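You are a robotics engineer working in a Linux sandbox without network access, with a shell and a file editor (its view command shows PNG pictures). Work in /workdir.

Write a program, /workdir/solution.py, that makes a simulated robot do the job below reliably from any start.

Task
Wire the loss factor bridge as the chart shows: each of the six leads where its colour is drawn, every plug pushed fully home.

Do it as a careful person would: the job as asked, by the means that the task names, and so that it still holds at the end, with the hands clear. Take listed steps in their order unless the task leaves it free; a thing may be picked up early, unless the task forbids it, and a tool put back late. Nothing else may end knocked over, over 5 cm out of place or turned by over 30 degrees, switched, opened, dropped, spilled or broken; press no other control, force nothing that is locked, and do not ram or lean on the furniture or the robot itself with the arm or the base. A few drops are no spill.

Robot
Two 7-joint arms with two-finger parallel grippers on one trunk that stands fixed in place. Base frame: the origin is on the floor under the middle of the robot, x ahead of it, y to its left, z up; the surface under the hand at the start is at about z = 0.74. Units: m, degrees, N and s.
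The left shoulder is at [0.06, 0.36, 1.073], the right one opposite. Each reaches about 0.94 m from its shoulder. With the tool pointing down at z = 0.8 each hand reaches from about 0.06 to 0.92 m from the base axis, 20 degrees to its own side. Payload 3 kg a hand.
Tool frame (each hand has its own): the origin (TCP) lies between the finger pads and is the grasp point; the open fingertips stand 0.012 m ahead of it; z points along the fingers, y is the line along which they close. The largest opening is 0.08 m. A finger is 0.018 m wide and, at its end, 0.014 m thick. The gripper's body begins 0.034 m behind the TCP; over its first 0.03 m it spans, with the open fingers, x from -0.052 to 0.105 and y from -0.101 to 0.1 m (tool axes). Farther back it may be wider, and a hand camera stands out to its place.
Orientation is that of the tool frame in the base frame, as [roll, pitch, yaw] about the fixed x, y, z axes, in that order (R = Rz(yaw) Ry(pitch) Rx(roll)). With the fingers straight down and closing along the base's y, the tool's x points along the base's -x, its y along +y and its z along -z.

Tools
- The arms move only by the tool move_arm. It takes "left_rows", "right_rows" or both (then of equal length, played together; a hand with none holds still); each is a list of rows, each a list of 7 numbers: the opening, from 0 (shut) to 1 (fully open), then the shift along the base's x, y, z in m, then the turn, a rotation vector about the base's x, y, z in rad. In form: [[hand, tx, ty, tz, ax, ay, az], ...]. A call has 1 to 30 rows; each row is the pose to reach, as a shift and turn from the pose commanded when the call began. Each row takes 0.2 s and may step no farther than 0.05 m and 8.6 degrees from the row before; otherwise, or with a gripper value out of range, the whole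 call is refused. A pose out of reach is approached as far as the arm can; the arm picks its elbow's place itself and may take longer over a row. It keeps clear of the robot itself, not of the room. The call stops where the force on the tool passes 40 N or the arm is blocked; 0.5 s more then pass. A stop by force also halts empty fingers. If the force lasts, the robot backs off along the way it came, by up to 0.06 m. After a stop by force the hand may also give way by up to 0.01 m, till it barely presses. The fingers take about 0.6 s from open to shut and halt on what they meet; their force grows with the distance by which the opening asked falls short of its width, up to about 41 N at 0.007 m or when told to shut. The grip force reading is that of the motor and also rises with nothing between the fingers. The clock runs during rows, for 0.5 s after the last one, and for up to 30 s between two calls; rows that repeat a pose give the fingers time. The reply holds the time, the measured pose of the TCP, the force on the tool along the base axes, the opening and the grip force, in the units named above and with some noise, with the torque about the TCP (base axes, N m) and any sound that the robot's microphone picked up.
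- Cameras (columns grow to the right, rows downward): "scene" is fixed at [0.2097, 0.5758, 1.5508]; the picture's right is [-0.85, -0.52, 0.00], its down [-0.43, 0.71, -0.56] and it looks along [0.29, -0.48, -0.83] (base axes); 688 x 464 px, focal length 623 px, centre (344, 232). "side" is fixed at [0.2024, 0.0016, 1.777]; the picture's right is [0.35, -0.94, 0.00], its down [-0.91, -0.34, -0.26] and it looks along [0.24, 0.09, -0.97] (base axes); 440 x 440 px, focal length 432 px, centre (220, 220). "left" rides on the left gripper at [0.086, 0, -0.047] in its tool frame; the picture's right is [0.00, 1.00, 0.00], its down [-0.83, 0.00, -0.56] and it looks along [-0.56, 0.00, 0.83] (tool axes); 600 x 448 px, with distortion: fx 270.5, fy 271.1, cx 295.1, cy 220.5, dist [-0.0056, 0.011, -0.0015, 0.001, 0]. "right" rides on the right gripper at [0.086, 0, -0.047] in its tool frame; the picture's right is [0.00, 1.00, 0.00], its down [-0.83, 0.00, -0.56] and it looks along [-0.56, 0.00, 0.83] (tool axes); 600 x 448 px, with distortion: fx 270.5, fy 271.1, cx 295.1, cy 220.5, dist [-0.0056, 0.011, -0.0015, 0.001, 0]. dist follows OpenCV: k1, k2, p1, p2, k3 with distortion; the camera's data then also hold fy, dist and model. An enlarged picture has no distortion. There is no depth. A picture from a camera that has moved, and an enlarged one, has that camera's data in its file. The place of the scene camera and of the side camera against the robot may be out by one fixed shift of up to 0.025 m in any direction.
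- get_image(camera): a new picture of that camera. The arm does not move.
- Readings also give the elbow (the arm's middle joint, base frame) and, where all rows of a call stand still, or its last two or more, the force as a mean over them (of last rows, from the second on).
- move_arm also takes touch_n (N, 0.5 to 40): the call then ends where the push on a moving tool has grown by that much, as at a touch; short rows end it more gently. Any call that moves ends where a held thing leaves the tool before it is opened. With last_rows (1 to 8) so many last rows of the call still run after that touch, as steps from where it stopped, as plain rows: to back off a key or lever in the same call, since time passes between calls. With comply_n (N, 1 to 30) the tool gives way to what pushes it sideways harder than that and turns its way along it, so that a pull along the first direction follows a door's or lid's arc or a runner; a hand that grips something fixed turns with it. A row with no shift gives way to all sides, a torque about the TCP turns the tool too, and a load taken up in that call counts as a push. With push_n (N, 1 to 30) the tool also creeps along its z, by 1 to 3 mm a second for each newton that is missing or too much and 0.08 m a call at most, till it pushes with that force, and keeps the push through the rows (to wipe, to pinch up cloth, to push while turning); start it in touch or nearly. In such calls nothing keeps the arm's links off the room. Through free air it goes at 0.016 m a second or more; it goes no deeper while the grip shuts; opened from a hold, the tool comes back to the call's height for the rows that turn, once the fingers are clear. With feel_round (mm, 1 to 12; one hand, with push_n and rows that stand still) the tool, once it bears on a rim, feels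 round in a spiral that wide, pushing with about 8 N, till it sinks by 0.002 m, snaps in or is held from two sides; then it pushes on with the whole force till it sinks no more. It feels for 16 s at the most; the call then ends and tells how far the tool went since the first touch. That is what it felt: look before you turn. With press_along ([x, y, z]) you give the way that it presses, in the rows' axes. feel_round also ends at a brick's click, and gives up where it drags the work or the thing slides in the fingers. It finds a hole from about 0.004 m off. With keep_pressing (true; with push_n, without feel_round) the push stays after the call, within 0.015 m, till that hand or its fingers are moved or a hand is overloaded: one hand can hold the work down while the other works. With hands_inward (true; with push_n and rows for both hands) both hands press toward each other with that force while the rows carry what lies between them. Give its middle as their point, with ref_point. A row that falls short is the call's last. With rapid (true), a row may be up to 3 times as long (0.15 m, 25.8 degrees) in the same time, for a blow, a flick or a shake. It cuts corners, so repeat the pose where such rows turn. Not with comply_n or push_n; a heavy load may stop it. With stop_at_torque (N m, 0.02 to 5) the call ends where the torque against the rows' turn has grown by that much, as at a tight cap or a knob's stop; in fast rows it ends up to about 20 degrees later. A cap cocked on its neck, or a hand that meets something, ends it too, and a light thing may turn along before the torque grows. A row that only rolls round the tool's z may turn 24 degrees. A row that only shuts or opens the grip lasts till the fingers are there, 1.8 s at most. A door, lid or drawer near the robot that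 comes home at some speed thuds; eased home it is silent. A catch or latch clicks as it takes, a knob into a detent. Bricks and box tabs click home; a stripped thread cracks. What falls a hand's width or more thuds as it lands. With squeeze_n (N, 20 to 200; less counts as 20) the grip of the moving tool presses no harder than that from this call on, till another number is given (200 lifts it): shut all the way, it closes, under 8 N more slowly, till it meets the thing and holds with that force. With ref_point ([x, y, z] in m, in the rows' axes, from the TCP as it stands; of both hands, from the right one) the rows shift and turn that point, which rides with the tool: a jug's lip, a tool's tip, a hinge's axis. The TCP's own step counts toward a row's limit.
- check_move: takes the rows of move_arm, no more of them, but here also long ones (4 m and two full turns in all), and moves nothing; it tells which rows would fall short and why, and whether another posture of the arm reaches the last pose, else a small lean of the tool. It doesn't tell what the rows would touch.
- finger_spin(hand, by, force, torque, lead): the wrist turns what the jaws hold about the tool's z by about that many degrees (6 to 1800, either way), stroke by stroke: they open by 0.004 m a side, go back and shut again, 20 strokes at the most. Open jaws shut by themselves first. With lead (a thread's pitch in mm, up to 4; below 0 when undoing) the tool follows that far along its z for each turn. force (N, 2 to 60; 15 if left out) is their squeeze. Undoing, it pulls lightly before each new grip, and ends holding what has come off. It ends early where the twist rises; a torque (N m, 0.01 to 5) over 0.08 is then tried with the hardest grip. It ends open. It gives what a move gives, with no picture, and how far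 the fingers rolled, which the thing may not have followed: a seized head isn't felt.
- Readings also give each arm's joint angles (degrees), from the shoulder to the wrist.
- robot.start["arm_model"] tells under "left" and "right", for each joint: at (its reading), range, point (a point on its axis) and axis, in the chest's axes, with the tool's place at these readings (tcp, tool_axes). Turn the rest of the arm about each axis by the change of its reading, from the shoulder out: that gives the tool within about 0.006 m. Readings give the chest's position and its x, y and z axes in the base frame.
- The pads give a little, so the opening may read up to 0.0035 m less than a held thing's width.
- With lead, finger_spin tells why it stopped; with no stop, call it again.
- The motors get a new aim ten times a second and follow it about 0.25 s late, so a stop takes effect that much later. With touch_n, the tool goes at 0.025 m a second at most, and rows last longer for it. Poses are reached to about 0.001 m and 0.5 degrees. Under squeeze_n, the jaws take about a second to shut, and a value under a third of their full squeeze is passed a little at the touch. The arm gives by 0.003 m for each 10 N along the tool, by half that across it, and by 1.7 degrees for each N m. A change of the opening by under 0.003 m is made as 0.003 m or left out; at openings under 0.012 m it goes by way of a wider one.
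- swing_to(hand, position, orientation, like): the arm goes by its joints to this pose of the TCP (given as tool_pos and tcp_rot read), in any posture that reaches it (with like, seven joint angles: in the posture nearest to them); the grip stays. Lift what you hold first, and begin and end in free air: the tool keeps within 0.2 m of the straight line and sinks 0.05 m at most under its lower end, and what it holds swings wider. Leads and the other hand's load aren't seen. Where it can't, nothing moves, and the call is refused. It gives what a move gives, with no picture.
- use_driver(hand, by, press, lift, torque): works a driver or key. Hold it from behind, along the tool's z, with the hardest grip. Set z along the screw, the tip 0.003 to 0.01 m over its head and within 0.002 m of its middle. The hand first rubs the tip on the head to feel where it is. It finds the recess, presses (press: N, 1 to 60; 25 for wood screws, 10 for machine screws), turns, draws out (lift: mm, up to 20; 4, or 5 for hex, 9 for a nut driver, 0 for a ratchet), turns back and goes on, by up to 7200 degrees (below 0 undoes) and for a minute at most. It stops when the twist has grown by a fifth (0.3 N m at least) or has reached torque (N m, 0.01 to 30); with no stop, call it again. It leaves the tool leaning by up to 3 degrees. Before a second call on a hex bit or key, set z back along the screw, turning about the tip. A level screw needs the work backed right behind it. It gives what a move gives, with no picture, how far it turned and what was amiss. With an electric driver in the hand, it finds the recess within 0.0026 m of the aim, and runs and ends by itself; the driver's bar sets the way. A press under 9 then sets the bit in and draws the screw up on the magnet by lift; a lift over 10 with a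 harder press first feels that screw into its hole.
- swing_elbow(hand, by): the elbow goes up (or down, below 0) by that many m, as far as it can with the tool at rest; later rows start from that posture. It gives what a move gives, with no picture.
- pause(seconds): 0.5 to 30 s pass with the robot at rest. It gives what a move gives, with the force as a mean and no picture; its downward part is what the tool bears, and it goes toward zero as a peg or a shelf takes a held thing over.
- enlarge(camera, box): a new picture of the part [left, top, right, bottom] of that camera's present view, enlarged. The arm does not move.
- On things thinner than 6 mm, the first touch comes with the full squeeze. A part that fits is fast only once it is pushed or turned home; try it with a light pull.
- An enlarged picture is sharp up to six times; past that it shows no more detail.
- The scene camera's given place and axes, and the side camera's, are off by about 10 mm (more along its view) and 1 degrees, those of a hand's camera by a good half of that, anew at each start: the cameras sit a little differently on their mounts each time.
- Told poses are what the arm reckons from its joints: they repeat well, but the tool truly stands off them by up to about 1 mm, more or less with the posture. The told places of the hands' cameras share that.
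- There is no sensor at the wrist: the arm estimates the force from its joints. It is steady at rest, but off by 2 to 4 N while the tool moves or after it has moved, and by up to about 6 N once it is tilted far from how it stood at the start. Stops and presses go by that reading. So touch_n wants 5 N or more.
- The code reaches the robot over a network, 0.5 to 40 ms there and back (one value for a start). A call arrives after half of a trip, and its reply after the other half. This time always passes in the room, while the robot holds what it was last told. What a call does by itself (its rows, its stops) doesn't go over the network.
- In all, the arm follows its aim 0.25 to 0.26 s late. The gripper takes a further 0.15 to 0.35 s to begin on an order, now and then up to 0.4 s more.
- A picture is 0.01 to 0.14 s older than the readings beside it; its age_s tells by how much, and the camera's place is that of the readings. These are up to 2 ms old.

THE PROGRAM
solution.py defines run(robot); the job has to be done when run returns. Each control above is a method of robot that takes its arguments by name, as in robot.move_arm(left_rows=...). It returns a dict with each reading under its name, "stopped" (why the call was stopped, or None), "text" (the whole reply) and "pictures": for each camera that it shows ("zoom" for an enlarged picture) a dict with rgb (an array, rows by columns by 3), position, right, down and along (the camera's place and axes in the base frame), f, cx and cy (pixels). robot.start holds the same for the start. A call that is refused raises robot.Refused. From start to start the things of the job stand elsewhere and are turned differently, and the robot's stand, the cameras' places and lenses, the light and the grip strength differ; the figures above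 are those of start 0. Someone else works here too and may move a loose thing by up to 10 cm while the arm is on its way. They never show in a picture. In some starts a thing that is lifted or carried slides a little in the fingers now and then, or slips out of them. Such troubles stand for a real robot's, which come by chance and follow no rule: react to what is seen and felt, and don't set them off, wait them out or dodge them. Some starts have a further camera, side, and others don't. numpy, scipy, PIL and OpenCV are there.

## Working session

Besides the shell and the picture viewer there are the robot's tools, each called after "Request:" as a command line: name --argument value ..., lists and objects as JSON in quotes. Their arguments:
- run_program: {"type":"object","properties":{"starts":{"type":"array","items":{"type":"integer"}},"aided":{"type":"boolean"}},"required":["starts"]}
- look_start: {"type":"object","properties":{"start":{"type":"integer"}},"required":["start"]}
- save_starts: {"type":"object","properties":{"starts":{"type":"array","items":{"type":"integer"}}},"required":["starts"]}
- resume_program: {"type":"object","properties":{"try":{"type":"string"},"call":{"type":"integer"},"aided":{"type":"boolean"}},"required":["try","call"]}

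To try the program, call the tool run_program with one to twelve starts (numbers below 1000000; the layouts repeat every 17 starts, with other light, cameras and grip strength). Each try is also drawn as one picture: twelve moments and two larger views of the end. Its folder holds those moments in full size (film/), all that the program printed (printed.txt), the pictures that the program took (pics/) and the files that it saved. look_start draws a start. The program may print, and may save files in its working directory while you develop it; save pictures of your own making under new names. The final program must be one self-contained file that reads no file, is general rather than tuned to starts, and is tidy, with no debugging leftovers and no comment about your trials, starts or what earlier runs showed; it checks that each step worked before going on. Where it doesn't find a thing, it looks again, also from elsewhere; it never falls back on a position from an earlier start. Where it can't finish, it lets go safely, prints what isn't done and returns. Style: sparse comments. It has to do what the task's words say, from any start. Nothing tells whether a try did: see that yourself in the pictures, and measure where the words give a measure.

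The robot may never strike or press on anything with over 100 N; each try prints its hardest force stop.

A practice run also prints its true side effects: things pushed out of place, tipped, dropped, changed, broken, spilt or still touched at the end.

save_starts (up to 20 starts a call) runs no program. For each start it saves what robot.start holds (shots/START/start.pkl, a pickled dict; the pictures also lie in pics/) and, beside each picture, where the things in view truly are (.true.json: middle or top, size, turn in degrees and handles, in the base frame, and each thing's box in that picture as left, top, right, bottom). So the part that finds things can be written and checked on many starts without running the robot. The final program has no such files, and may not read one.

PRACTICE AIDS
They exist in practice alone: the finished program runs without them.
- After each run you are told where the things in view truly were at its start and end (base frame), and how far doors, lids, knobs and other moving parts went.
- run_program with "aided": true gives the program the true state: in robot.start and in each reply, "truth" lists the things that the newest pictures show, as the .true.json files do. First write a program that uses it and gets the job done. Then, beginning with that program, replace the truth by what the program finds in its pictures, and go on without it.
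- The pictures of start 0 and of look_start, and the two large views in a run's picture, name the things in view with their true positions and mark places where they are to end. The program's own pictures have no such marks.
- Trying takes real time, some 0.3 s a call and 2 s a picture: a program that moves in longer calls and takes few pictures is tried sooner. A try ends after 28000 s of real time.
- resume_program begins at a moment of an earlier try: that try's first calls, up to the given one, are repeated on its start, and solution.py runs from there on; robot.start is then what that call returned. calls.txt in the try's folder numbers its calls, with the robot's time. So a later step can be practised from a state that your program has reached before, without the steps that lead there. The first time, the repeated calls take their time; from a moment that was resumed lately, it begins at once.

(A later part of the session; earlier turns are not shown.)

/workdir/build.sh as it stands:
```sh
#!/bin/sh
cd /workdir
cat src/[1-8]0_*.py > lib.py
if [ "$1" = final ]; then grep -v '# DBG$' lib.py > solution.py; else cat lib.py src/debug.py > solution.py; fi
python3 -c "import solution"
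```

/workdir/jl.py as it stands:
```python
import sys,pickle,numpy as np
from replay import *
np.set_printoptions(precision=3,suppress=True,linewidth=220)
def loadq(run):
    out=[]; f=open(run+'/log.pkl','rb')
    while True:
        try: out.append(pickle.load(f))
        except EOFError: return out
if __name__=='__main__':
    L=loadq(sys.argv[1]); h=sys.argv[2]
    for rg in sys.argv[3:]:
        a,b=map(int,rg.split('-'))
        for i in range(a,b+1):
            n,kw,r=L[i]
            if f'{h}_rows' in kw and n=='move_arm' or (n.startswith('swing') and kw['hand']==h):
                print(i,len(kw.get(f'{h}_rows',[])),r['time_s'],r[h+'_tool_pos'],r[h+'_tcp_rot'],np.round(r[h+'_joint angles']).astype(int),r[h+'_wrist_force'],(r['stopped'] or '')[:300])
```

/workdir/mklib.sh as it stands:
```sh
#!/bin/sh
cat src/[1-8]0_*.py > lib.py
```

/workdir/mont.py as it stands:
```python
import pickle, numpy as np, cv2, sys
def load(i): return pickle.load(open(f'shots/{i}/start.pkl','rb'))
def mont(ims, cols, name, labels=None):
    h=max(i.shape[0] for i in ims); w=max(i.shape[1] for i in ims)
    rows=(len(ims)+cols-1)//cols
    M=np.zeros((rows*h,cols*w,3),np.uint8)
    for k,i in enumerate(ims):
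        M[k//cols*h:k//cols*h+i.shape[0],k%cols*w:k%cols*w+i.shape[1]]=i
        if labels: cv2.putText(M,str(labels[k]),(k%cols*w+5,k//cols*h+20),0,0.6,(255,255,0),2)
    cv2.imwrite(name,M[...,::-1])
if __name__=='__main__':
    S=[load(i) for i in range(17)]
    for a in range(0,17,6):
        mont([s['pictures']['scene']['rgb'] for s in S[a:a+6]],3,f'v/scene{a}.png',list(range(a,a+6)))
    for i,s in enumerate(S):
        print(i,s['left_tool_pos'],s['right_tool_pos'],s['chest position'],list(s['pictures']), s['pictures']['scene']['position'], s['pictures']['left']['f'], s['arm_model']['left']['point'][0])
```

```bash
cd /workdir && cat src/40_table.py src/45_cables.py src/50_grips.py
```

```text
COLOURS = ("red", "green", "blue", "yellow", "black")
UNSEEN, BARE = -2, -1
CELL = 0.001
LYING_Z = TABLE_Z + PLUG_RADIUS
TABLE_AHEAD, TABLE_LEFT = (-0.35, 0.13), (-0.51, 0.495)
WINDOW = 128


def plug_stencils():
    """For 72 directions the spectra of a plug's body, of the strip round it and of its pin, in table cells."""
    ticks = np.fft.fftfreq(WINDOW, 1 / WINDOW)
    ahead, left = np.meshgrid(ticks, ticks, indexing="ij")
    stencils = []
    for turn in np.radians(np.arange(0, 360, 5)):
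        s = ahead * np.cos(turn) + left * np.sin(turn)
        t = np.abs(left * np.cos(turn) - ahead * np.sin(turn))
        body = (s < 15) & (s > -19) & (t < np.minimum(7.2, 15 + 0.55 * s))
        rim = ((s < 15) & (s > -19) & (t > 9.5) & (t < 12.5)) | ((s > 19) & (s < 28) & (t > 4) & (t < 9))
        rim |= (s < -24) & (s > -31) & (t > 6) & (t < 10)
        pin, beyond = (s > 19) & (s < 29) & (t < 1.7), (s > 32.5) & (s < 39) & (t < 2.5)
        sleeve = (s < -20) & (s > -35) & (t < 2.5)
        body, rim, pin, beyond, sleeve = (m / m.sum() for m in (body, rim, pin, beyond, sleeve))
        stencils.append((body, 0.25 * sleeve - 0.7 * rim, 0.4 * pin - 0.25 * beyond))
    return np.fft.rfft2(np.array(stencils))


def darkness(rgb, grey):
    """How much darker than the table round it each cell is, from 0 to 1."""
    bright = rgb.mean(2)
    nearest = ndimage.distance_transform_edt(~grey[::4, ::4], return_distances=False, return_indices=True)
    ground = ndimage.percentile_filter(bright[::4, ::4][tuple(nearest)], 65, size=(9, 13))
    ground = cv2.resize(cv2.GaussianBlur(ground, (0, 0), 1), bright.shape[::-1])
    return np.clip((0.8 - bright / np.maximum(ground, 1)) / 0.22, 0, 1)


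class Table:
    """A map from above of what lies on the table in front of the instruments, and the loose plugs on it."""

    def __init__(self, row):
        self.row = row
        ahead = np.arange(TABLE_AHEAD[1], TABLE_AHEAD[0], -CELL)
        left = np.arange(TABLE_LEFT[1], TABLE_LEFT[0], -CELL)
        self.grid = (row.place(0, 0, LYING_Z) + ahead[:, None, None] * row.inward
                     + left[None, :, None] * row.leftward)
        self.kind = np.full(self.grid.shape[:2], UNSEEN, np.int8)
        self.plugs = []
        self.stencils = plug_stencils()

    def cell(self, points):
        ahead, left = self.row.local(points)
        lines, cols = np.round((TABLE_AHEAD[1] - ahead) / CELL), np.round((TABLE_LEFT[1] - left) / CELL)
        return (np.clip(lines, 0, self.kind.shape[0] - 1).astype(int),
                np.clip(cols, 0, self.kind.shape[1] - 1).astype(int))

    def kinds(self, points):
        return self.kind[self.cell(points)]

    def update(self, view, covers):
        """Takes in a view; covers are convex bodies that hide the table. Gives the plugs that it shows."""
        height = view.position[2] - LYING_Z
        aside = np.linalg.norm(self.grid[..., :2] - view.position[:2], axis=2)
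        lines, cols = np.nonzero(aside < 0.8 * height)
        if len(lines) < 400:
            return []
        part = np.s_[lines.min():lines.max() + 1, cols.min():cols.max() + 1]
        grid = self.grid[part]
        in_frame = view.sees(grid) & (aside[part] < 0.8 * height)
        seen = in_frame & (view.sample(grid, shadow_of(view, covers, view.rgb.shape)) == 0)
        if seen.sum() < 400:
            return []
        rgb = view.sample(grid, cv2.GaussianBlur(view.rgb, (0, 0), 0.35 * max(CELL * view.focal[0] / height, 1)))
        layers, rgb = colour_layers(rgb, seen)
        vivid = sum(layers.values())
        layers["black"] = darkness(rgb, seen & (vivid < 0.2)) * (1 - cv2.dilate(vivid, disc(1)))
        stack = np.stack([layers[colour] * seen for colour in COLOURS]).astype(np.float32)
        self.kind[part][seen] = np.where(stack.max(0) > 0.5, stack.argmax(0), BARE)[seen]
        shown = np.zeros(self.kind.shape, bool)
        shown[part] = seen

        def in_full(plug):
            return shown[self.cell(plug.world(PLUG_BODY * 1.2))].mean() > 0.9 and shown[self.cell(plug.along(0.024))]

        kept = [plug for plug in self.plugs if not in_full(plug)]
        found = [plug for plug in self.find_plugs(stack, seen, grid)
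                 if in_full(plug) or all(plug.distance(old) > 0.014 or old.score < plug.score for old in kept)]
        self.plugs = found + [old for old in kept if all(old.distance(new) > 0.014 for new in found)]
        self.debug = (rgb, stack, seen, part)  # DBG
        return found

    def find_plugs(self, stack, seen, grid):
        pad, reach = WINDOW // 2, 12
        stack = np.pad(stack, ((0, 0), (pad, pad), (pad, pad)))
        unseen = np.pad(~seen, pad, constant_values=True)
        candidates = []
        for n, colour in enumerate(COLOURS):
            own = stack[n]
            filled = cv2.morphologyEx(own, cv2.MORPH_CLOSE, disc(3 if colour == "black" else 1))
            doubtful = np.maximum(stack[[m for m in range(4) if m != n]].sum(0), unseen)
            layers = np.stack([np.maximum(filled, 0.5 * doubtful), own, stack[3]])
            thick = cv2.blur(filled, (13, 13))
            peaks = (thick > 0.55) & (thick >= cv2.dilate(thick, disc(9)))
            taken = np.zeros(own.shape, np.uint8)
            for line, col in np.argwhere(peaks[pad:-pad, pad:-pad]):
                if taken[line, col]:
                    continue
                cv2.circle(taken, (int(col), int(line)), 7, 1, -1)
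                spectra = np.fft.rfft2(layers[:, line:line + WINDOW, col:col + WINDOW])
                scores = np.fft.irfft2(np.einsum("tkij,kij->tij", self.stencils, spectra))
                scores = scores[:, pad - reach:pad + reach + 1, pad - reach:pad + reach + 1]
                turn, down, right = np.unravel_index(scores.argmax(), scores.shape)
                middle = grid[line, col] - CELL * ((down - reach) * self.row.inward + (right - reach) * self.row.leftward)
                candidates.append(Plug(colour, middle, heading(self.row.yaw + 5 * turn), scores.max()))
        plugs = []
        for plug in sorted(candidates, key=lambda candidate: -candidate.score):
            if plug.score > 1.0 and all(plug.distance(other) > 0.014 for other in plugs):
                plugs.append(plug)
        self.candidates = candidates  # DBG
        return plugs


CABLE_LENGTH = 0.44
SHARES = np.linspace(0, 1, 45)[:, None]
BLEND = np.array([1, 5, 10, 10, 5, 1]) * SHARES ** np.arange(6) * (1 - SHARES) ** np.arange(5, -1, -1)


def cable_between(first, second):
    """The likely course, seen from above, of a lead's cable between its two plugs."""
    a, b = first.along(PLUG_TAIL)[:2], second.along(PLUG_TAIL)[:2]
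    back_a, back_b = -first.axis[:2], -second.axis[:2]
    back = (back_a + back_b) / 2
    curves = np.array([BLEND @ [a, a + 0.3 * depth * back_a, 0.75 * a + 0.25 * b + depth * back,
                                0.25 * a + 0.75 * b + depth * back, b + 0.3 * depth * back_b, b]
                       for depth in np.arange(0.02, 0.36, 0.01)])
    return curves[np.abs(np.linalg.norm(np.diff(curves, axis=1), axis=2).sum(1) - CABLE_LENGTH).argmin()]


def chance_of_cover(cable, plug):
    """How likely a cable that is foreseen along this course will lie over or close beside the plug."""
    run = np.r_[0, np.linalg.norm(np.diff(cable, axis=0), axis=1).cumsum()]
    doubt = 0.012 + 0.12 * np.minimum(run, run[-1] - run)
    body = np.array([plug.along(s)[:2] for s in (-0.02, -0.005, 0.01)])
    distance = np.linalg.norm(cable[:, None] - body, axis=2).min(1)
    return float((np.minimum(0.02 / doubt, 1) * np.exp(-(np.maximum(distance - 0.013, 0) / doubt) ** 2)).max())


def encloses(cable, plug):
    return cv2.pointPolygonTest(cable.astype(np.float32), tuple(map(float, plug.middle[:2])), False) > 0


GRIP_TILT = 35
FINGER = np.array([[x, y, z] for z, thick, half in ((0.0125, 0.0145, 0.0095), (-0.036, 0.027, 0.012))
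                   for x in (-half, half) for y in (0, thick)])
PALM = block((-0.03, 0.03), (-0.102, 0.102), (-0.036, -0.10))
HAND = np.vstack([block(np.linspace(-0.03, 0.03, 5), np.linspace(-0.102, 0.102, 19), (-0.036, -0.055, -0.075, -0.10)),
                  block((-0.053,), (-0.017, 0, 0.017), (-0.044, -0.06, -0.08)),
                  block((0.073, 0.097), (-0.023, 0, 0.023), (-0.05,)), block((0.117,), (-0.023, 0, 0.023), (-0.07,)),
                  block((-0.06, 0.06), (-0.06, 0.06), (-0.14, -0.2, -0.26))])


def fingers(gap):
    return [(FINGER + [0, gap / 2, 0]) * [1, side, 1] for side in (1, -1)]


def hand_covers(arm):
    return [arm.at() + part @ arm.axes().T for part in (*fingers(arm.read("finger_gap")), PALM)]


def hand_is_clear(row, filled, position, angles, gap):
    """Whether the hand keeps off the instruments, the chart and the plugs that are home."""
    points = position + np.vstack([HAND, *fingers(gap)]) @ attitude(angles).T
    ahead, left = row.local(points)
    height = points[:, 2] - TABLE_Z
    top = np.select([ahead > 0.11, ahead > 0.03, ahead > -0.001], [1.0, 0.133, 0.084], -1.0)
    if ((np.abs(left) < 0.33) & (height < top)).any():
        return False
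    low = left[(ahead > -0.05) & (height < 0.052)]
    return not (np.abs(low[:, None] - SOCKET_SPOTS[list(filled)]) < 0.012).any()


def stretch(arm, position, angles):
    """The distance from the shoulder to the wrist, which shows how far the arm has to reach."""
    shoulder = np.array(arm.robot.start["chest position"]) + [0.06, 0.36 * arm.side, 0]
    return np.linalg.norm(position - 0.207 * attitude(angles)[:, 2] - shoulder) - 0.088


class Grip:
    """A way to take a lying plug: from behind (flip 0) or from its pin's side (flip 180), offset along it."""

    def __init__(self, plug, flip, tilt, skew, offset, clearance):
        self.plug, self.flip, self.tilt, self.skew, self.offset = plug, flip, tilt, skew, offset
        self.clearance = clearance
        self.angles = np.array([wrap(plug.yaw + flip + skew), tilt, 0.0])
        self.gap = 0.025 + 0.0005 * abs(skew)
        self.position = plug.along(offset)
        tips = 0.012 * np.cos(np.radians(tilt)) + 0.009 * np.sin(np.radians(tilt))
        self.position[2] = max(self.position[2], LYING_Z - 0.0007) - PLUG_RADIUS + clearance + tips
        self.fits_socket = flip == 0 and tilt == GRIP_TILT and -0.012 < offset < 0.001
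        self.cost = (3 * bool(flip) + 2 * (tilt != GRIP_TILT) + abs(skew) / 10 + 60 * abs(offset + 0.006)
                     + 0.1 * (clearance > 0.003))

    def hover(self):
        return self.position - 0.04 * heading(self.angles[0]) + 0.06 * UP

    def held(self):
        """The plug as it will sit in the tool frame once the jaws have squared it."""
        axis = heading(self.angles[0] - self.flip) * np.cos(np.radians(self.plug.pitch)) + self.plug.axis[2] * UP
        middle = self.plug.along(self.offset) - self.offset * axis
        return (middle - self.position) @ attitude(self.angles), axis @ attitude(self.angles)

    def clutter(self, table):
        """A cost for what lies where the fingers come down, or across the plug between them."""
        forward, across = heading(self.angles[0]), heading(self.angles[0] + 90)
        spread = np.arange(0.0105 + 0.00025 * abs(self.skew), self.gap / 2 + 0.0165, 0.002)
        patch = block(np.arange(-0.011, 0.0151, 0.002), np.r_[spread, -spread], (0,))
        points = self.position + patch[:, :1] * forward + patch[:, 1:2] * across
        kinds = table.kinds(points)
        cables = np.mean(np.where(kinds == COLOURS.index("black"), 0.4, kinds >= 0))
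        plugs = 0.0
        for other in table.plugs:
            if 0.012 < other.distance(self.plug) < 0.08:
                s, t = (points - other.middle) @ other.axis, np.abs((points - other.middle) @ other.across)
                plugs += np.mean((s > -0.03) & (s < 0.031) & (t < np.where(np.abs(s + 0.002) < 0.019, 0.009, 0.004)))
        return (cables * (12 if self.clearance < 0.003 else 3) + 60 * plugs + 3 * (plugs > 0)
                + 12 * covered(table, self.plug, self.offset - 0.012, self.offset + 0.012))


def covered(table, plug, start, end):
    """The share of a stretch of the plug's body over which another lead lies."""
    steps = np.arange(max(start, -0.019), min(end, 0.0145), 0.001)
    kinds = table.kinds(plug.world(block(steps, (-0.003, 0, 0.003), (PLUG_RADIUS / 2,))))
    return float(np.mean((kinds >= 0) & (kinds != COLOURS.index(plug.colour)))) if len(steps) else 0.0


def best_grip(table, filled, plug, flip, tilt, for_socket):
    """The cheapest grip of this kind with the hand clear of the instruments, or None."""
    offsets = (-0.006, -0.011, -0.002, 0.0005) + (() if for_socket else (0.006, 0.011))
    grips = [Grip(plug, flip, tilt, skew, offset, clearance) for skew in (0, 7, -7, 14, -14, 21, -21, 28, -28)
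             for offset in offsets for clearance in (0.0022, 0.0045)]
    for grip in grips:
        grip.cost += grip.clutter(table)
    for grip in sorted(grips, key=lambda grip: grip.cost):
        if hand_is_clear(table.row, filled, grip.position, grip.angles, grip.gap):
            return grip
    return None
```

```bash
cd /workdir && cat src/60_hand.py src/70_job.py src/debug.py
```

```text
class Hand(Arm):
    """An arm with the skills to take a plug, carry it, lay it down and push it into a socket."""

    def __init__(self, robot, name):
        super().__init__(robot, name)
        self.colour = self.held = None

    def move(self, waypoints, **options):
        reached = self.follow(waypoints, **options)
        if self.held and self.read("finger_gap") < 0.010:
            self.held = None
            raise Trouble(f"the {self.colour} plug slipped out of the {self.name} hand")
        if not reached:
            raise Trouble(f"the {self.name} arm did not get through: {self.reply['stopped']}")

    def held_plug(self):
        return Plug(self.colour, self.at() + self.axes() @ self.held[0], self.axes() @ self.held[1])

    def take(self, grip):
        """From above the plug: comes down round it and shuts."""
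        self.move([(grip.position + 0.022 * UP, grip.angles)], gap=grip.gap, step=0.025)
        if not self.go(grip.position, grip.angles, step=0.005, touch_n=8):
            if self.at()[2] - grip.position[2] > 0.003:
                raise Trouble(f"the fingers met something beside the {grip.plug.colour} plug")
            self.go(self.position + 0.002 * UP)
        self.go(gap=0.0, rest=2)
        print("   gap", self.read("finger_gap"), self.read("grasp_force"), self.at() - grip.position, self.read("elbow"))  # DBG
        if not 0.0125 < self.read("finger_gap") < 0.0175:
            self.go(gap=grip.gap, rest=2)
            raise Trouble(f"the {grip.plug.colour} plug was not gripped well")
        self.colour, self.held = grip.plug.colour, grip.held()

    def release(self):
        self.held = None
        self.go(gap=0.026, rest=2)
        self.move([(self.position + 0.025 * UP, None),
                   (self.position + 0.06 * UP - 0.015 * heading(self.angles[0]), None)], step=0.02, rest=0)

    def lay_down(self):
        """Lowers the held plug till it or a fingertip is on the table, and lets go."""
        plug = self.held_plug()
        lowest = min(plug.world(PLUG_BODY)[:, 2].min(), (self.at() + FINGER @ self.axes().T)[:, 2].min() - 0.001)
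        target = self.position - (lowest - TABLE_Z - 0.0015) * UP
        self.follow([(target + 0.015 * UP, None)], step=0.02)
        self.go(target, step=0.005, touch_n=7)
        self.release()
        return Plug(plug.colour, np.r_[plug.middle[:2], LYING_Z], heading(plug.yaw))

    def measure_held(self):
        """Looks at how the plug sits between the fingers."""
        guess = self.held_plug()
        view = self.close_up([guess.along(-0.005), guess.along(PIN_TIP)], 0.011)
        fits = []
        for shift in (0, 0.004, -0.004, 0.008, -0.008, 0.012, -0.012):
            start = guess.moved([shift, 0, 0, 0, 0])
            fits.append(fit_plug(view, start, (0.004, 0.001, 0.003, 0.02, 0.08), hand_covers(self)))
            if min(fits[-1][1:]) > 0.85:
                break
        plug, body, pin = max(fits, key=lambda fit: fit[1] + fit[2])
        d = plug.middle - guess.middle  # DBG
        print("   held: along %.1f across %.1f up %.1f yaw %.1f pitch %.1f agree %.2f %.2f" % (d @ guess.axis * 1000, d @ guess.across * 1000, d[2] * 1000, plug.yaw - guess.yaw, plug.pitch, body, pin))  # DBG
        if body < 0.45 or pin < 0.45:
            raise Trouble(f"the {self.colour} plug does not sit well in the fingers")
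        self.held = (plug.middle - self.at()) @ self.axes(), plug.axis @ self.axes()

    def front_of(self, socket):
        """Two poses from which the hand, with a plug in it, sees the socket's hole."""
        angles = (self.row.yaw, GRIP_TILT, 0)
        return [(self.row.place(-0.125, SOCKET_SPOTS[socket] + 0.045 * self.side, CARRY_Z), angles),
                (self.row.place(-0.100, SOCKET_SPOTS[socket], CARRY_Z - 0.022), angles)]

    def find_hole(self, socket):
        """Sights the socket's hole from both poses in front of it and gives its place."""
        guess, sightings = self.row.sockets[socket], []
        for pose in self.front_of(socket):
            self.move([pose], step=0.025, rest=2)
            view = self.close_up(guess, 0.02)
            pixel = find_ring(view, guess, self.row.inward, 0.005)
            if pixel is not None:
                sightings.append((view.position, unit(view.rays(pixel)[0])))
        matrix = np.eye(3) / 0.0012 ** 2
        vector = matrix @ guess
        for origin, ray in sightings:
            weight = (np.eye(3) - np.outer(ray, ray)) / 0.00012 ** 2
            matrix, vector = matrix + weight, vector + weight @ origin
        hole = np.linalg.solve(matrix, vector)
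        print("   hole", len(sightings), ((hole - guess) * 1000).round(1))  # DBG
        return hole

    def pose_at(self, hole):
        """The pose that holds the plug level with its pin's tip at the hole."""
        plug = self.held_plug()
        angles = self.angles + [wrap(self.row.yaw - plug.yaw), -np.clip(plug.pitch, -10, 10), 0]
        return hole - attitude(angles) @ (self.held[0] + PIN_TIP * self.held[1]), angles

    def push_home(self, face):
        """Pushes on in small steps till the plug snaps in; face is the TCP's place with the pin's tip at the hole."""
        inward = self.row.inward
        depth = push = 0.0
        for _ in range(16):
            self.go(self.position + (0.003 if push < 12 and depth < 0.009 else 0.0015) * inward, pressing=True, rest=0)
            depth, push = (self.at() - face) @ inward, (self.rest_force - self.force()) @ inward
            print("      push %.1f mm %.1f N" % (depth * 1000, push), ((self.at() - face) * 1000).round(1), self.force(), self.reply.get("heard"))  # DBG
            snapped = "snap" in self.reply["text"]
            if snapped or push > 32 or self.reply["stopped"] or (push > 14 and depth < 0.003):
                break
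        self.go(self.position - max(push - 3, 0) * 0.0003 * inward)
        return snapped, depth

    def insert(self, socket, filled):
        """Finds the hole, aims the pin at it and pushes the plug home."""
        inward = self.row.inward
        for lift in (0.0, 0.0, 0.0015, -0.0015):
            hole = self.find_hole(socket)
            self.measure_held()
            face, angles = self.pose_at(hole + lift * UP)
            if (abs(self.held_plug().pitch) > 13
                    or not hand_is_clear(self.row, filled, face + (PIN_LENGTH - 0.001) * inward, angles, 0.016)):
                raise Trouble(f"the {self.colour} plug has slid too far in the fingers")
            self.move([(face - 0.03 * inward, angles), (face - 0.006 * inward, angles)], step=0.012)
            self.move([(face - 0.003 * inward, angles)])
            self.rest_force = self.force()
            print("   pre", ((self.at() - face) * 1000).round(1), self.rest_force, self.read("elbow"))  # DBG
            self.go(face + 0.007 * inward, angles, step=0.002, touch_n=7)
            print("   stage1", ((self.at() - face) * 1000).round(1), self.force())  # DBG
            snapped, depth = self.push_home(face)
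            if snapped or depth > PIN_LENGTH - 0.001:
                self.release()
                return
            self.go(self.position - (max(depth, 0) + 0.015) * inward, step=0.004)
        raise Trouble(f"the {self.colour} plug did not go into socket {socket + 1}")


LEAD_SPAN = 0.44
MOST_STRETCH = 0.69


class Job:
    """Keeps track of the leads and sockets and chooses what to do next."""

    def __init__(self, robot):
        self.hands = [Hand(robot, name) for name in SIDE]
        self.filled = set()
        self.row = self.table = None

    def prepare(self):
        for hand in self.hands:
            hand.follow(hand.way_to((0.44, 0.5 * hand.side, 1.06), (180 * hand.side, 0, 0)), rest=0)
        for hand in self.hands:
            calibrate(hand, find_row(hand))
            if not self.table:
                self.row, self.table = hand.row, Table(hand.row)
            for left in (0.12, 0.37):
                self.look(hand, -0.13, left * hand.side, 1.0)
            hand.park()

    def use(self, hand):
        for other in self.hands:
            if other is not hand:
                other.park()
        return hand

    def covers(self, hand):
        instruments = np.array([self.row.place(*corner) for corner in block((0, 0.11), (-0.325, 0.325), (TABLE_Z, 0.87))])
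        home = [Plug(None, self.row.sockets[k] - 0.016 * self.row.inward, self.row.inward) for k in self.filled]
        return [instruments, *hand_covers(hand), *(plug.world(PLUG_BODY * 1.2) for plug in home)]

    def look(self, hand, ahead, left, height):
        """Maps the table from above the given place."""
        position = self.row.place(np.clip(ahead, -0.2, -0.03) - 0.06, left, height)
        self.use(hand).follow(hand.way_to(position, (self.row.yaw, 22, 0)), rest=2)
        self.table.update(hand.picture([70, 0, 530, 345]), self.covers(hand))

    def hand_for(self, point):
        """The hand that is at work already if it reaches the point with ease, else the nearer one."""
        return min(self.hands, key=lambda hand: -hand.side * point[1] + 0.3 * np.linalg.norm(hand.position - point))

    def survey(self, shift=0.0):
        for left in (0.37, 0.12, -0.12, -0.37):
            self.look(self.hand_for(self.row.place(0, left, 1.0)), -0.13 + shift, left + shift, 1.0)

    def loose(self, colour):
        """The likeliest loose plugs of this colour, as many as there should be, from left to right."""
        count = sum(k not in self.filled for lead, sockets in WIRING if lead == colour for k in sockets)
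        plugs = sorted((plug for plug in self.table.plugs if plug.colour == colour), key=lambda plug: -plug.score)[:count]
        return sorted(plugs, key=lambda plug: -self.row.local(plug.middle)[1]), count

    def plugs_of(self, colour, open_sockets):
        """Looks afresh at a lead's loose plugs, and searches the table if some are missing."""
        for shift in (None, 0.0, 0.05, -0.06):
            plugs, count = self.loose(colour)
            if shift is None and plugs:
                middle = np.mean([plug.middle for plug in plugs[:len(open_sockets)]], 0)
                self.look(self.hand_for(middle), *self.row.local(middle), 0.95)
            elif shift is not None:
                self.survey(shift)
            plugs, count = self.loose(colour)
            if len(plugs) == count:
                return plugs[:len(open_sockets)]
        raise Trouble(f"a {colour} plug was not found")

    def lift_and_carry(self, grip, position, angles):
        """Waypoints from a grip, along a lane in front of the plugs that are home, to a pose."""
        start = grip.position
        if covered(self.table, grip.plug, grip.offset + 0.008, 0.02) > 0.08:
            way = [(start + 0.005 * UP, grip.angles), (start + 0.02 * UP - 0.035 * grip.plug.axis, grip.angles)]
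        else:
            way = [(start + 0.03 * UP, grip.angles)]
        (ahead, left), (end_ahead, end_left) = self.row.local(way[-1][0]), self.row.local(position)
        lane = -0.17 if abs(left - end_left) > 0.15 else -0.125
        return way + [(self.row.place(min(ahead, lane), left, CARRY_Z), grip.angles),
                      (self.row.place(min(end_ahead, lane), end_left, CARRY_Z), angles), (position, angles)]

    def feasible(self, hand, grip, ends):
        """Winds the grip's yaw so that the hand can take the plug and bring it through the poses; False if it can't."""
        if any(stretch(hand, *pose) > MOST_STRETCH for pose in [(grip.position, grip.angles), *ends]):
            return False
        yaw = wrap(grip.angles[0])
        for grip.angles[0] in (yaw, yaw + 360 * hand.side):
            if -110 < grip.angles[0] * hand.side < 320:
                way = hand.way_to(grip.hover(), grip.angles) + [(grip.position, grip.angles)]
                if self.use(hand).can_follow(way + self.lift_and_carry(grip, *ends[0]) + ends[1:]):
                    return True
        return False

    def pick(self, hand, grip, for_socket):
        """Takes a close look at the plug from above, corrects the grip and takes it."""
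        plug, colour = grip.plug, grip.plug.colour
        hand.move(hand.way_to(grip.hover(), grip.angles), gap=grip.gap, rest=2)
        view, covers = hand.close_up(plug.middle, 0.055), self.covers(hand)
        self.table.update(view, covers)
        near = [other for other in self.table.plugs if other.colour == colour and other.distance(plug) < 0.02
                and abs(wrap(other.yaw - plug.yaw)) < 25]
        if not near:
            raise Trouble(f"the {colour} plug is no longer where it was seen")
        plug, body, pin = fit_plug(view, near[0], (0.003, 0.003, 0.002, 0.1, 0.06), covers)
        print("   fit", plug.middle, "yaw %.1f pitch %.1f agree %.2f %.2f score %.2f" % (plug.yaw, plug.pitch, body, pin, near[0].score))  # DBG
        if body < 0.4:
            self.table.plugs.remove(near[0])
            raise Trouble(f"what looked like a {colour} plug is none")
        closer = best_grip(self.table, self.filled, plug, grip.flip, grip.tilt, for_socket)
        if not closer:
            raise Trouble(f"there is no room round the {colour} plug")
        closer.angles[0] = grip.angles[0] + wrap(closer.angles[0] - grip.angles[0])
        print("   grip", closer.flip, closer.tilt, closer.skew, closer.offset, closer.clearance, "cost %.2f" % closer.cost)  # DBG
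        hand.take(closer)
        self.table.plugs.remove(near[0])
        hand.measure_held()  # DBG
        return closer

    def plug_in(self, plug, socket):
        """Puts the plug into the socket if one hand can do it all; False if none can."""
        grip = best_grip(self.table, self.filled, plug, 0, GRIP_TILT, True)
        if not grip or grip.cost > 6:
            return False
        for hand in sorted(self.hands, key=lambda hand: -hand.side * (plug.middle + self.row.sockets[socket])[1]):
            front = hand.front_of(socket)
            home = (self.row.place(-0.01, SOCKET_SPOTS[socket], SOCKET_Z + 0.01), front[0][1])
            if self.feasible(hand, grip, front + [home]):
                print("PLUG", plug.colour, plug.middle, round(plug.yaw), "->", socket, hand.name)  # DBG
                grip = self.pick(hand, grip, True)
                hand.move(self.lift_and_carry(grip, *front[0]), step=0.025, rest=0)
                hand.insert(socket, self.filled)
                self.filled.add(socket)
                return True
        return False

    def free_spots(self, goal_left, anchor, moved=None):
        """Places to lay a plug down near a given place along the row, the best first."""
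        patch = block(np.arange(-0.034, 0.04, 0.003), np.arange(-0.033, 0.034, 0.003), (0,))
        spots = []
        for ahead, left in itertools.product(np.arange(-0.27, -0.11, 0.015), np.arange(-0.42, 0.421, 0.015)):
            spot = self.row.place(ahead, left, LYING_Z)
            kinds = self.table.kinds(spot + patch[:, :1] * self.row.inward + patch[:, 1:2] * self.row.leftward)
            cost = 6 * abs(left - goal_left) + 3 * abs(ahead + 0.18) + 12 * np.mean(kinds >= 0) + np.mean(kinds == UNSEEN)
            cost += sum(5 for other in self.table.plugs if other is not moved and np.linalg.norm(other.middle - spot) < 0.065)
            if anchor is not None:
                cost += 40 * max(np.linalg.norm(anchor - spot) - (LEAD_SPAN - 0.07), 0)
            spots.append((cost, spot))
        return [spot for _, spot in sorted(spots, key=lambda item: item[0])]

    def shift(self, plug, goal_left, anchor):
        """Lays the plug down in a free place, with its pin towards the instruments; False if no hand can."""
        grips = [best_grip(self.table, self.filled, plug, flip, tilt, False)
                 for flip, tilt in ((0, GRIP_TILT), (0, 10), (180, 10), (180, GRIP_TILT))]
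        spots = self.free_spots(goal_left, anchor, plug)
        for grip in sorted(filter(None, grips), key=lambda grip: grip.cost):
            for hand in sorted(self.hands, key=lambda hand: -hand.side * plug.middle[1]):
                angles = (self.row.yaw + grip.flip * hand.side, grip.tilt, 0)
                offset = attitude(angles) @ grip.held()[0]
                spot = next((spot for spot in spots if stretch(hand, spot - offset, angles) < MOST_STRETCH - 0.05), None)
                if spot is None:
                    continue
                above = (np.r_[(spot - offset)[:2], CARRY_Z], angles)
                if self.feasible(hand, grip, [above, (spot - offset, angles)]):
                    print("SHIFT", plug.colour, plug.middle, round(plug.yaw), "->", spot, hand.name)  # DBG
                    grip = self.pick(hand, grip, False)
                    hand.move(self.lift_and_carry(grip, *above), step=0.025)
                    self.table.plugs.append(hand.lay_down())
                    return True
        return False

    def anchor(self, plug, plugs, sockets):
        """Where the other end of the plug's lead is."""
        ends = [other.middle for other in plugs if other is not plug]
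        return (ends + [self.row.sockets[k] - 0.03 * self.row.inward for k in sockets if k in self.filled])[0]

    def step(self):
        """Brings one plug home, or moves one to where that can be done."""
        colour, sockets = next(lead for lead in WIRING if not self.filled.issuperset(lead[1]))
        open_sockets = [k for k in sockets if k not in self.filled]
        plugs = self.plugs_of(colour, open_sockets)
        pairs = sorted(zip(plugs, open_sockets), key=lambda pair: np.linalg.norm(pair[0].middle - self.row.sockets[pair[1]]))
        if len(pairs) == 2:
            pairs += [(pairs[0][0], pairs[1][1]), (pairs[1][0], pairs[0][1])]
        for plug, socket in pairs:
            span = np.linalg.norm(self.row.sockets[socket] - 0.03 * self.row.inward - self.anchor(plug, plugs, sockets))
            if span < LEAD_SPAN and self.plug_in(plug, socket):
                return
        for plug, socket in pairs[:2]:
            goal = (self.row.local(plug.middle)[1] + 2 * SOCKET_SPOTS[socket]) / 3
            if self.shift(plug, goal, self.anchor(plug, plugs, sockets)):
                return
        raise Trouble(f"no {colour} plug can be reached")

    def make_safe(self):
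        """Lays down whatever a hand still holds, and lifts the hands off the table."""
        for hand in self.hands:
            if hand.held:
                ahead, left = self.row.local(hand.position)
                spot = self.free_spots(left, None)[0]
                angles = (self.row.yaw + 180 * round((hand.angles[0] - self.row.yaw) / 180), hand.angles[1], 0)
                hand.follow([(self.row.place(min(ahead, -0.08), left, hand.position[2] + 0.005), None),
                             (np.r_[(spot - attitude(angles) @ hand.held[0])[:2], CARRY_Z], angles)], step=0.02)
                self.table.plugs.append(hand.lay_down())
            elif hand.position[2] < TRAVEL_Z:
                hand.go(gap=max(hand.gap, 0.026))
                hand.go(np.r_[hand.position[:2], TRAVEL_Z], step=0.025)

    def work(self):
        self.prepare()
        troubles = 0
        while len(self.filled) < 12 and troubles < 5:
            try:
                self.step()
            except Trouble as trouble:
                print(trouble)
                troubles += 1
                self.make_safe()


def run(robot):
    job = Job(robot)
    try:
        job.work()
    except Trouble as trouble:
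        print(trouble)
    for hand in job.hands:
        hand.park()
    print("filled", sorted(job.filled))


import pickle as _pk, time as _tm, zlib as _z
class _Rec:
    def __init__(s, r):
        s._r = r; s.Refused = r.Refused; s.start = r.start; s._f = open('log.pkl', 'wb'); s.n = 0
        s._dump('start', {}, r.start)
    def _dump(s, name, kw, rep):
        rep = dict(rep)
        rep['pictures'] = {c: dict(p, rgb=cv2.imencode('.png', p['rgb'])[1]) for c, p in rep.get('pictures', {}).items()}
        _pk.dump((name, kw, rep), s._f); s._f.flush()
    def __getattr__(s, name):
        def call(**kw):
            rep = getattr(s._r, name)(**kw); s.n += 1; s._dump(name, kw, rep)
            if rep.get('stopped'): print(f'    [{s.n}] {name} stopped:', rep['stopped'][:110])
            return rep
        return call
_run = run
_print = print
_REC = [None]
def print(*a, **k):
    _print(f'[{_REC[0].n}]' if _REC[0] else '', *a, **k)
def run(robot):
    np.set_printoptions(precision=4, suppress=True, linewidth=200)
    _REC[0] = _Rec(robot); t = _tm.time()
    try: _run(_REC[0])
    finally: print('real', round(_tm.time()-t))
```

```bash
cd /workdir && sed -i 's/\[1-8\]0_/[1-8]?_/' build.sh mklib.sh && ./mklib.sh && cat t9.py && cat kin.py t8.py
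```

```text
import lib as S, numpy as np, cv2
from jl import *
from mont import mont
ims=[]
def run(r,calls,mount,row,leads):
    L=loadq(r); row=S.Row(row)
    for i,ls in zip(calls,leads):
        p=list(L[i][2]['pictures'].values())[0]; p['rgb']=cv2.imdecode(p['rgb'],1)
        v=S.View(p,mount[i]); im=v.rgb.copy()
        for e in ls:
            P=[S.Plug('x',row.sockets[k]-0.016*row.inward,row.inward) if isinstance(k,int) else S.Plug('x',[k[0],k[1],0.748],S.heading(k[2])) for k in e]
            c=S.cable_between(*P); run_=np.r_[0,np.linalg.norm(np.diff(c,axis=0),axis=1).cumsum()]
            z=0.742+(P[0].middle[2]-0.742)*np.clip(1-run_/0.13,0,1)+(P[1].middle[2]-0.742)*np.clip(1-(run_[-1]-run_)/0.13,0,1)
            for u in v.project(np.c_[c,z]): cv2.circle(im,(int(u[0]),int(u[1])),1,(255,255,255),-1)
        ims.append(im)
ml=np.r_[np.radians([0.54,-0.24,0.33]),-0.0053,-0.0067,0.0072]; mr=np.r_[np.radians([-0.25,0.33,-0.01]),0.0003,0.001,0.0036]
L=loadq('runs/010_start13'); print([i for i,(n,kw,r) in enumerate(L) if n=='enlarge' and kw['box']==[70,0,530,345]][:20])
import collections
M=collections.defaultdict(lambda:ml)
idx=[i for i,(n,kw,r) in enumerate(L) if n=='enlarge' and kw['box']==[70,0,530,345]]
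for i in idx: M[i]=ml if L[i][1]['camera']=='left' else mr
run('runs/010_start13',[idx[5],idx[6],idx[8],idx[9],idx[11],288],M,[0.6269,0.1162,0.7798,0.001],
 [[(0,(0.527,0.2985,-23))],[(0,3)],[(2,6)],[(2,6),((0.5134,0.0686,9),8)],[(5,8),((0.571,-0.045,5),10)],[(5,8),(4,10)]])
mont(ims,3,'v/a.png')
import numpy as np, pickle
from scipy.spatial.transform import Rotation as Rot
from base import ori
class Kin:
    def __init__(s,m):
        s.at=np.radians(m['at']); s.lo,s.hi=np.radians(m['range']).T
        s.pt=np.array(m['point'])+[0,0,1.073]; s.ax=np.array(m['axis']); s.ax/=np.linalg.norm(s.ax,axis=1)[:,None]
        s.tcp=np.array(m['tcp'])+[0,0,1.073]; s.R=np.array(m['tool_axes']).T
    def fk(s,q):
        R=np.eye(3);t=np.zeros(3);P=[];A=[]
        Rs=Rot.from_rotvec(s.ax*(q-s.at)[:,None]).as_matrix()
        for i in range(7):
            P.append(R@s.pt[i]+t);A.append(R@s.ax[i])
            t=t+R@(s.pt[i]-Rs[i]@s.pt[i]);R=R@Rs[i]
        return R@s.tcp+t,R@s.R,np.array(P),np.array(A)
    def ik(s,p,R,q,n=80):
        q=q.copy()
        for _ in range(n):
            x,Q,P,A=s.fk(q); e=np.r_[p-x,0.3*Rot.from_matrix(R@Q.T).as_rotvec()]
            if np.linalg.norm(e)<3e-4: return q
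            J=np.r_[np.cross(A,x-P).T,0.3*A.T]
            d=J.T@np.linalg.solve(J@J.T+1e-4*np.eye(6),e); d*=min(1,0.3/np.abs(d).max())
            q=np.clip(q+d,s.lo+0.05,s.hi-0.05)
        return None
if __name__=='__main__':
    s=pickle.load(open('shots/0/start.pkl','rb')); k=Kin(s['arm_model']['right'])
    q0=np.radians([22.9,44.0,17.0,103.7,-88.0,29.6,-68.5]); print(k.fk(q0)[:2])
    for yaw in (-10,0,10):
      for x in (0.58,0.65,0.72,0.76):
        o=[]
        for y in np.arange(0,0.45,0.05):
            q=k.ik(np.array([x,y,0.789]),ori(yaw,35),q0); o.append('  - ' if q is None else f'{np.degrees(q[3]):4.0f}')
        print(yaw,x,' '.join(o))
    for p in ([0.5,0.0,0.757],[0.5,-0.4,0.757],[0.55,0.2,0.757]):
        for sg in (1,-1):
            q=k.ik(np.array(p),ori(0,35),q0)
            for yaw in range(0,361,10):
                if q is None: break
                q=k.ik(np.array(p),ori(sg*yaw,35),q)
                if yaw%60==0 and q is not None: print(p,sg*yaw,np.degrees(q).round())
import numpy as np,pickle,lib as S
from kin import Kin
from scipy.spatial.transform import Rotation as Rot
np.set_printoptions(precision=3,suppress=True,linewidth=220)
s=pickle.load(open('shots/0/start.pkl','rb')); k=Kin(s['arm_model']['left'])
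print(np.array(s['arm_model']['left']['point']),np.array(s['arm_model']['left']['axis']))
SH=np.array([0.06,0.36,1.073])
def swivel(P):
    w=S.unit(P[5]-SH); e=P[3]-SH; up=S.unit(S.UP-w*w[2]); out=np.cross(up,w)
    return np.arctan2(e@out,e@up)
def ik(p,R,sw,q):
    q=q.copy()
    for _ in range(60):
        x,Q,P,A=k.fk(q); s0=swivel(P)
        e=np.r_[p-x,0.3*Rot.from_matrix(R@Q.T).as_rotvec(),0.2*(sw-s0)]
        if np.linalg.norm(e)<5e-4: return q,P
        g=[(swivel(k.fk(q+1e-4*np.eye(7)[i])[2])-s0)/1e-4 if i<4 else 0 for i in range(7)]
        J=np.r_[np.cross(A,x-P).T,0.3*A.T,0.2*np.array([g])]
        d=J.T@np.linalg.solve(J@J.T+1e-5*np.eye(7),e); d*=min(1,0.3/np.abs(d).max()); q+=d
    return None,None
q0=np.radians([-66,71,73,146,-132,57,-92.])
print(k.fk(q0)[2],np.degrees(swivel(k.fk(q0)[2])))
for sw in (35,50,65):
  print('swivel',sw)
  for p in ([0.42,0.45],[0.42,0.2],[0.42,-0.05],[0.55,0.45],[0.55,0.1],[0.55,-0.15],[0.7,0.4],[0.7,0.0]):
    o=[]
    qa,P=ik(np.r_[p,0.76],S.attitude((0,35,0)),np.radians(sw),q0)
    for yaw in (-70,-35,0,35,70,110):
        q=qa
        for y in np.linspace(0,yaw,4):
            if q is not None: q,_=ik(np.r_[p,0.76],S.attitude((y,35,0)),np.radians(sw),q)
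        if q is None: o.append(' '*20); continue
        m=np.degrees(np.minimum(q-k.lo,k.hi-q)); d=np.degrees(q); o.append('%4.0f(j%d)%5.0f%4.0f   '%(m.min(),m.argmin()+1,d[4],d[5]))
    print(p,'\t',''.join(o),None if qa is None else (np.degrees(qa).round().astype(int),P[3].round(2)))
print('----')
for p,a in (([0.48,0.56,1.03],(25,20,0)),([0.45,0.33,1.0],(35,25,0))):
    q,P=ik(np.array(p),S.attitude(a),np.radians(55),q0); print(np.degrees(q).round(),P[3])
```

```bash
cd /workdir && python3 t9.py && echo ok
```

```text
[19, 21, 38, 40, 43, 70, 98, 123, 149, 174, 202, 231, 259, 288, 304, 320, 337, 353, 369, 371]
ok
```

View /workdir/v/a.png

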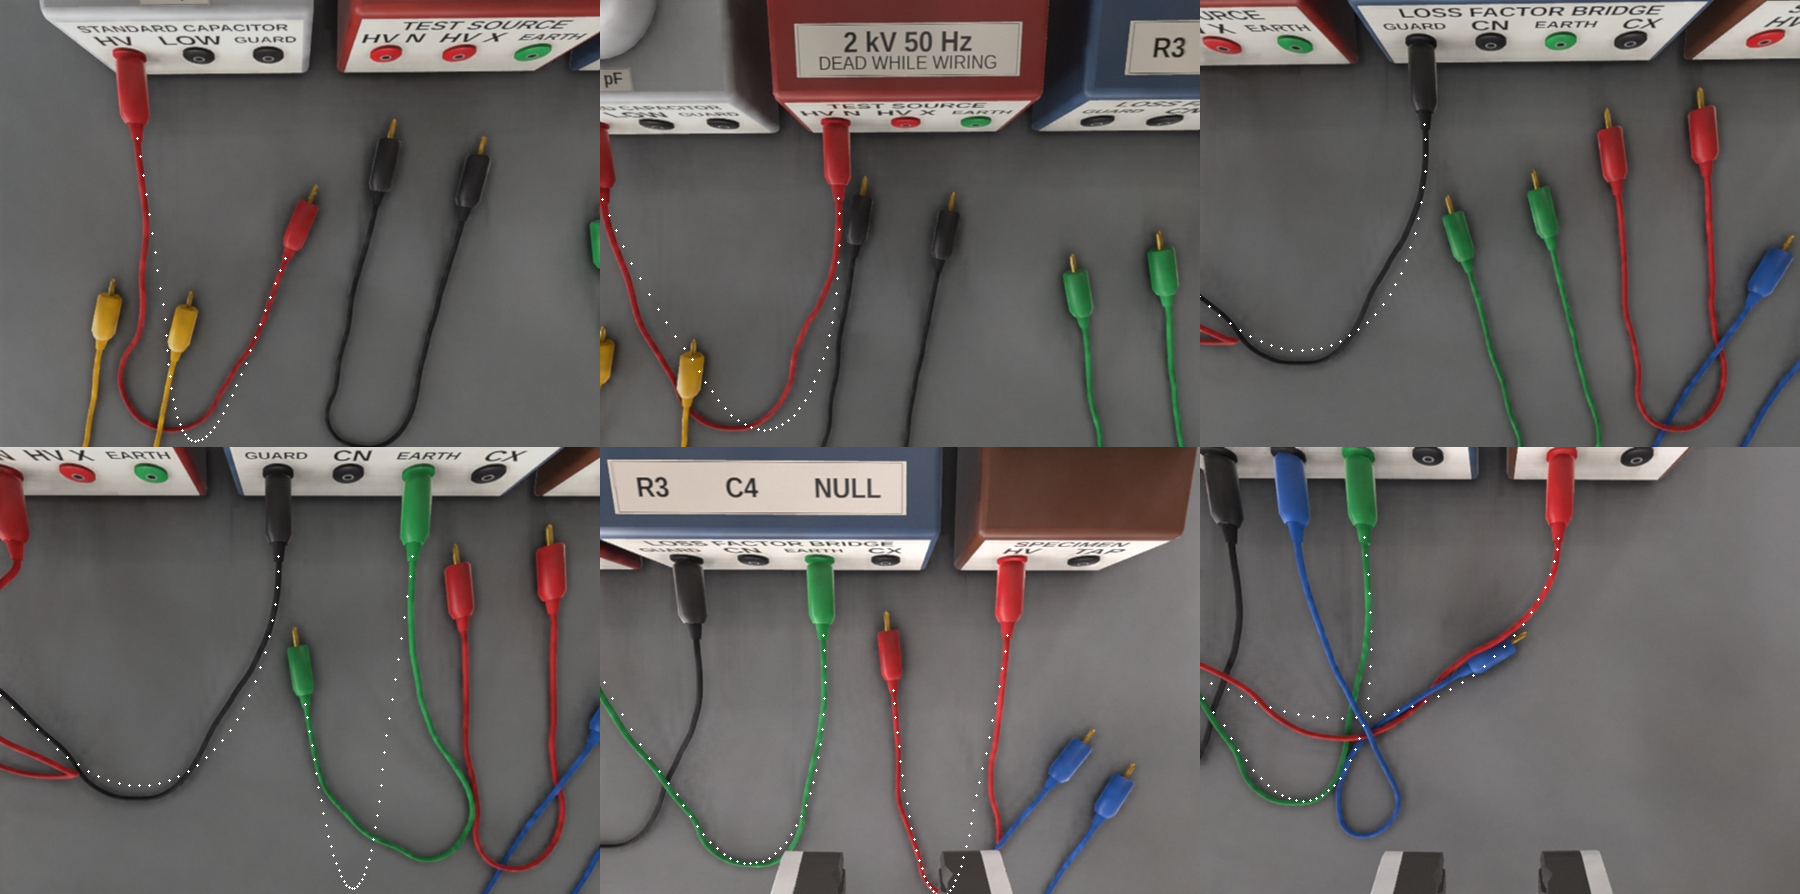

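```bash
cd /workdir && cat t7.py && python3 t7.py && echo ok; cat jl.py pv.py mont.py replay.py
```

```text
import lib as S, pickle, numpy as np, cv2, json
from mont import mont
ims=[]
R={}
for k in range(17):
    s=pickle.load(open(f'shots/{k}/start.pkl','rb'))
    v=S.View(s['pictures']['scene'],np.zeros(6))
    T=json.load(open(f'shots/{k}/pics/000_scene.true.json'))
    T=T if isinstance(T,list) else T['things']
    pl=[t for t in T if 'plug' in t['name']]
    ym=np.mean([t['centre'][1] for t in pl])-0.07
    x=np.arange(0.76,0.26,-0.0016); y=np.arange(ym+0.52,ym-0.52,-0.0016)
    g=np.stack(np.broadcast_arrays(x[:,None],y[None],0.744),-1)
    im=v.sample(g); im[~v.sees(g)]=0; ims.append(im)
mont(ims,3,'v/a.png',list(range(17)))
ok
import sys,pickle,numpy as np
from replay import *
np.set_printoptions(precision=3,suppress=True,linewidth=220)
def loadq(run):
    out=[]; f=open(run+'/log.pkl','rb')
    while True:
        try: out.append(pickle.load(f))
        except EOFError: return out
if __name__=='__main__':
    L=loadq(sys.argv[1]); h=sys.argv[2]
    for rg in sys.argv[3:]:
        a,b=map(int,rg.split('-'))
        for i in range(a,b+1):
            n,kw,r=L[i]
            if f'{h}_rows' in kw and n=='move_arm' or (n.startswith('swing') and kw['hand']==h):
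                print(i,len(kw.get(f'{h}_rows',[])),r['time_s'],r[h+'_tool_pos'],r[h+'_tcp_rot'],np.round(r[h+'_joint angles']).astype(int),r[h+'_wrist_force'],(r['stopped'] or '')[:300])
import sys
from jl import *
from mont import mont
L=loadq(sys.argv[1]); ims=[];lab=[]
for a in sys.argv[2:]:
    lo,hi=map(int,a.split('-')) if '-' in a else (int(a),int(a))
    for i in range(lo,hi+1):
        for p in L[i][2]['pictures'].values(): ims.append(cv2.imdecode(p['rgb'],1)); lab.append(i)
mont(ims,min(3,len(ims)),'v/a.png',lab)
import pickle, numpy as np, cv2, sys
def load(i): return pickle.load(open(f'shots/{i}/start.pkl','rb'))
def mont(ims, cols, name, labels=None):
    h=max(i.shape[0] for i in ims); w=max(i.shape[1] for i in ims)
    rows=(len(ims)+cols-1)//cols
    M=np.zeros((rows*h,cols*w,3),np.uint8)
    for k,i in enumerate(ims):
        M[k//cols*h:k//cols*h+i.shape[0],k%cols*w:k%cols*w+i.shape[1]]=i
        if labels: cv2.putText(M,str(labels[k]),(k%cols*w+5,k//cols*h+20),0,0.6,(255,255,0),2)
    cv2.imwrite(name,M[...,::-1])
if __name__=='__main__':
    S=[load(i) for i in range(17)]
    for a in range(0,17,6):
        mont([s['pictures']['scene']['rgb'] for s in S[a:a+6]],3,f'v/scene{a}.png',list(range(a,a+6)))
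    for i,s in enumerate(S):
        print(i,s['left_tool_pos'],s['right_tool_pos'],s['chest position'],list(s['pictures']), s['pictures']['scene']['position'], s['pictures']['left']['f'], s['arm_model']['left']['point'][0])
import pickle, cv2, numpy as np, glob
def load(run):
    out=[]; f=open(run+'/log.pkl','rb')
    while True:
        try: n,kw,r=pickle.load(f)
        except EOFError: break
        for p in r['pictures'].values(): p['rgb']=cv2.imdecode(p['rgb'],1)
        out.append((n,kw,r))
    return out
def pic(L,i): return list(L[i][2]['pictures'].values())[0]
```

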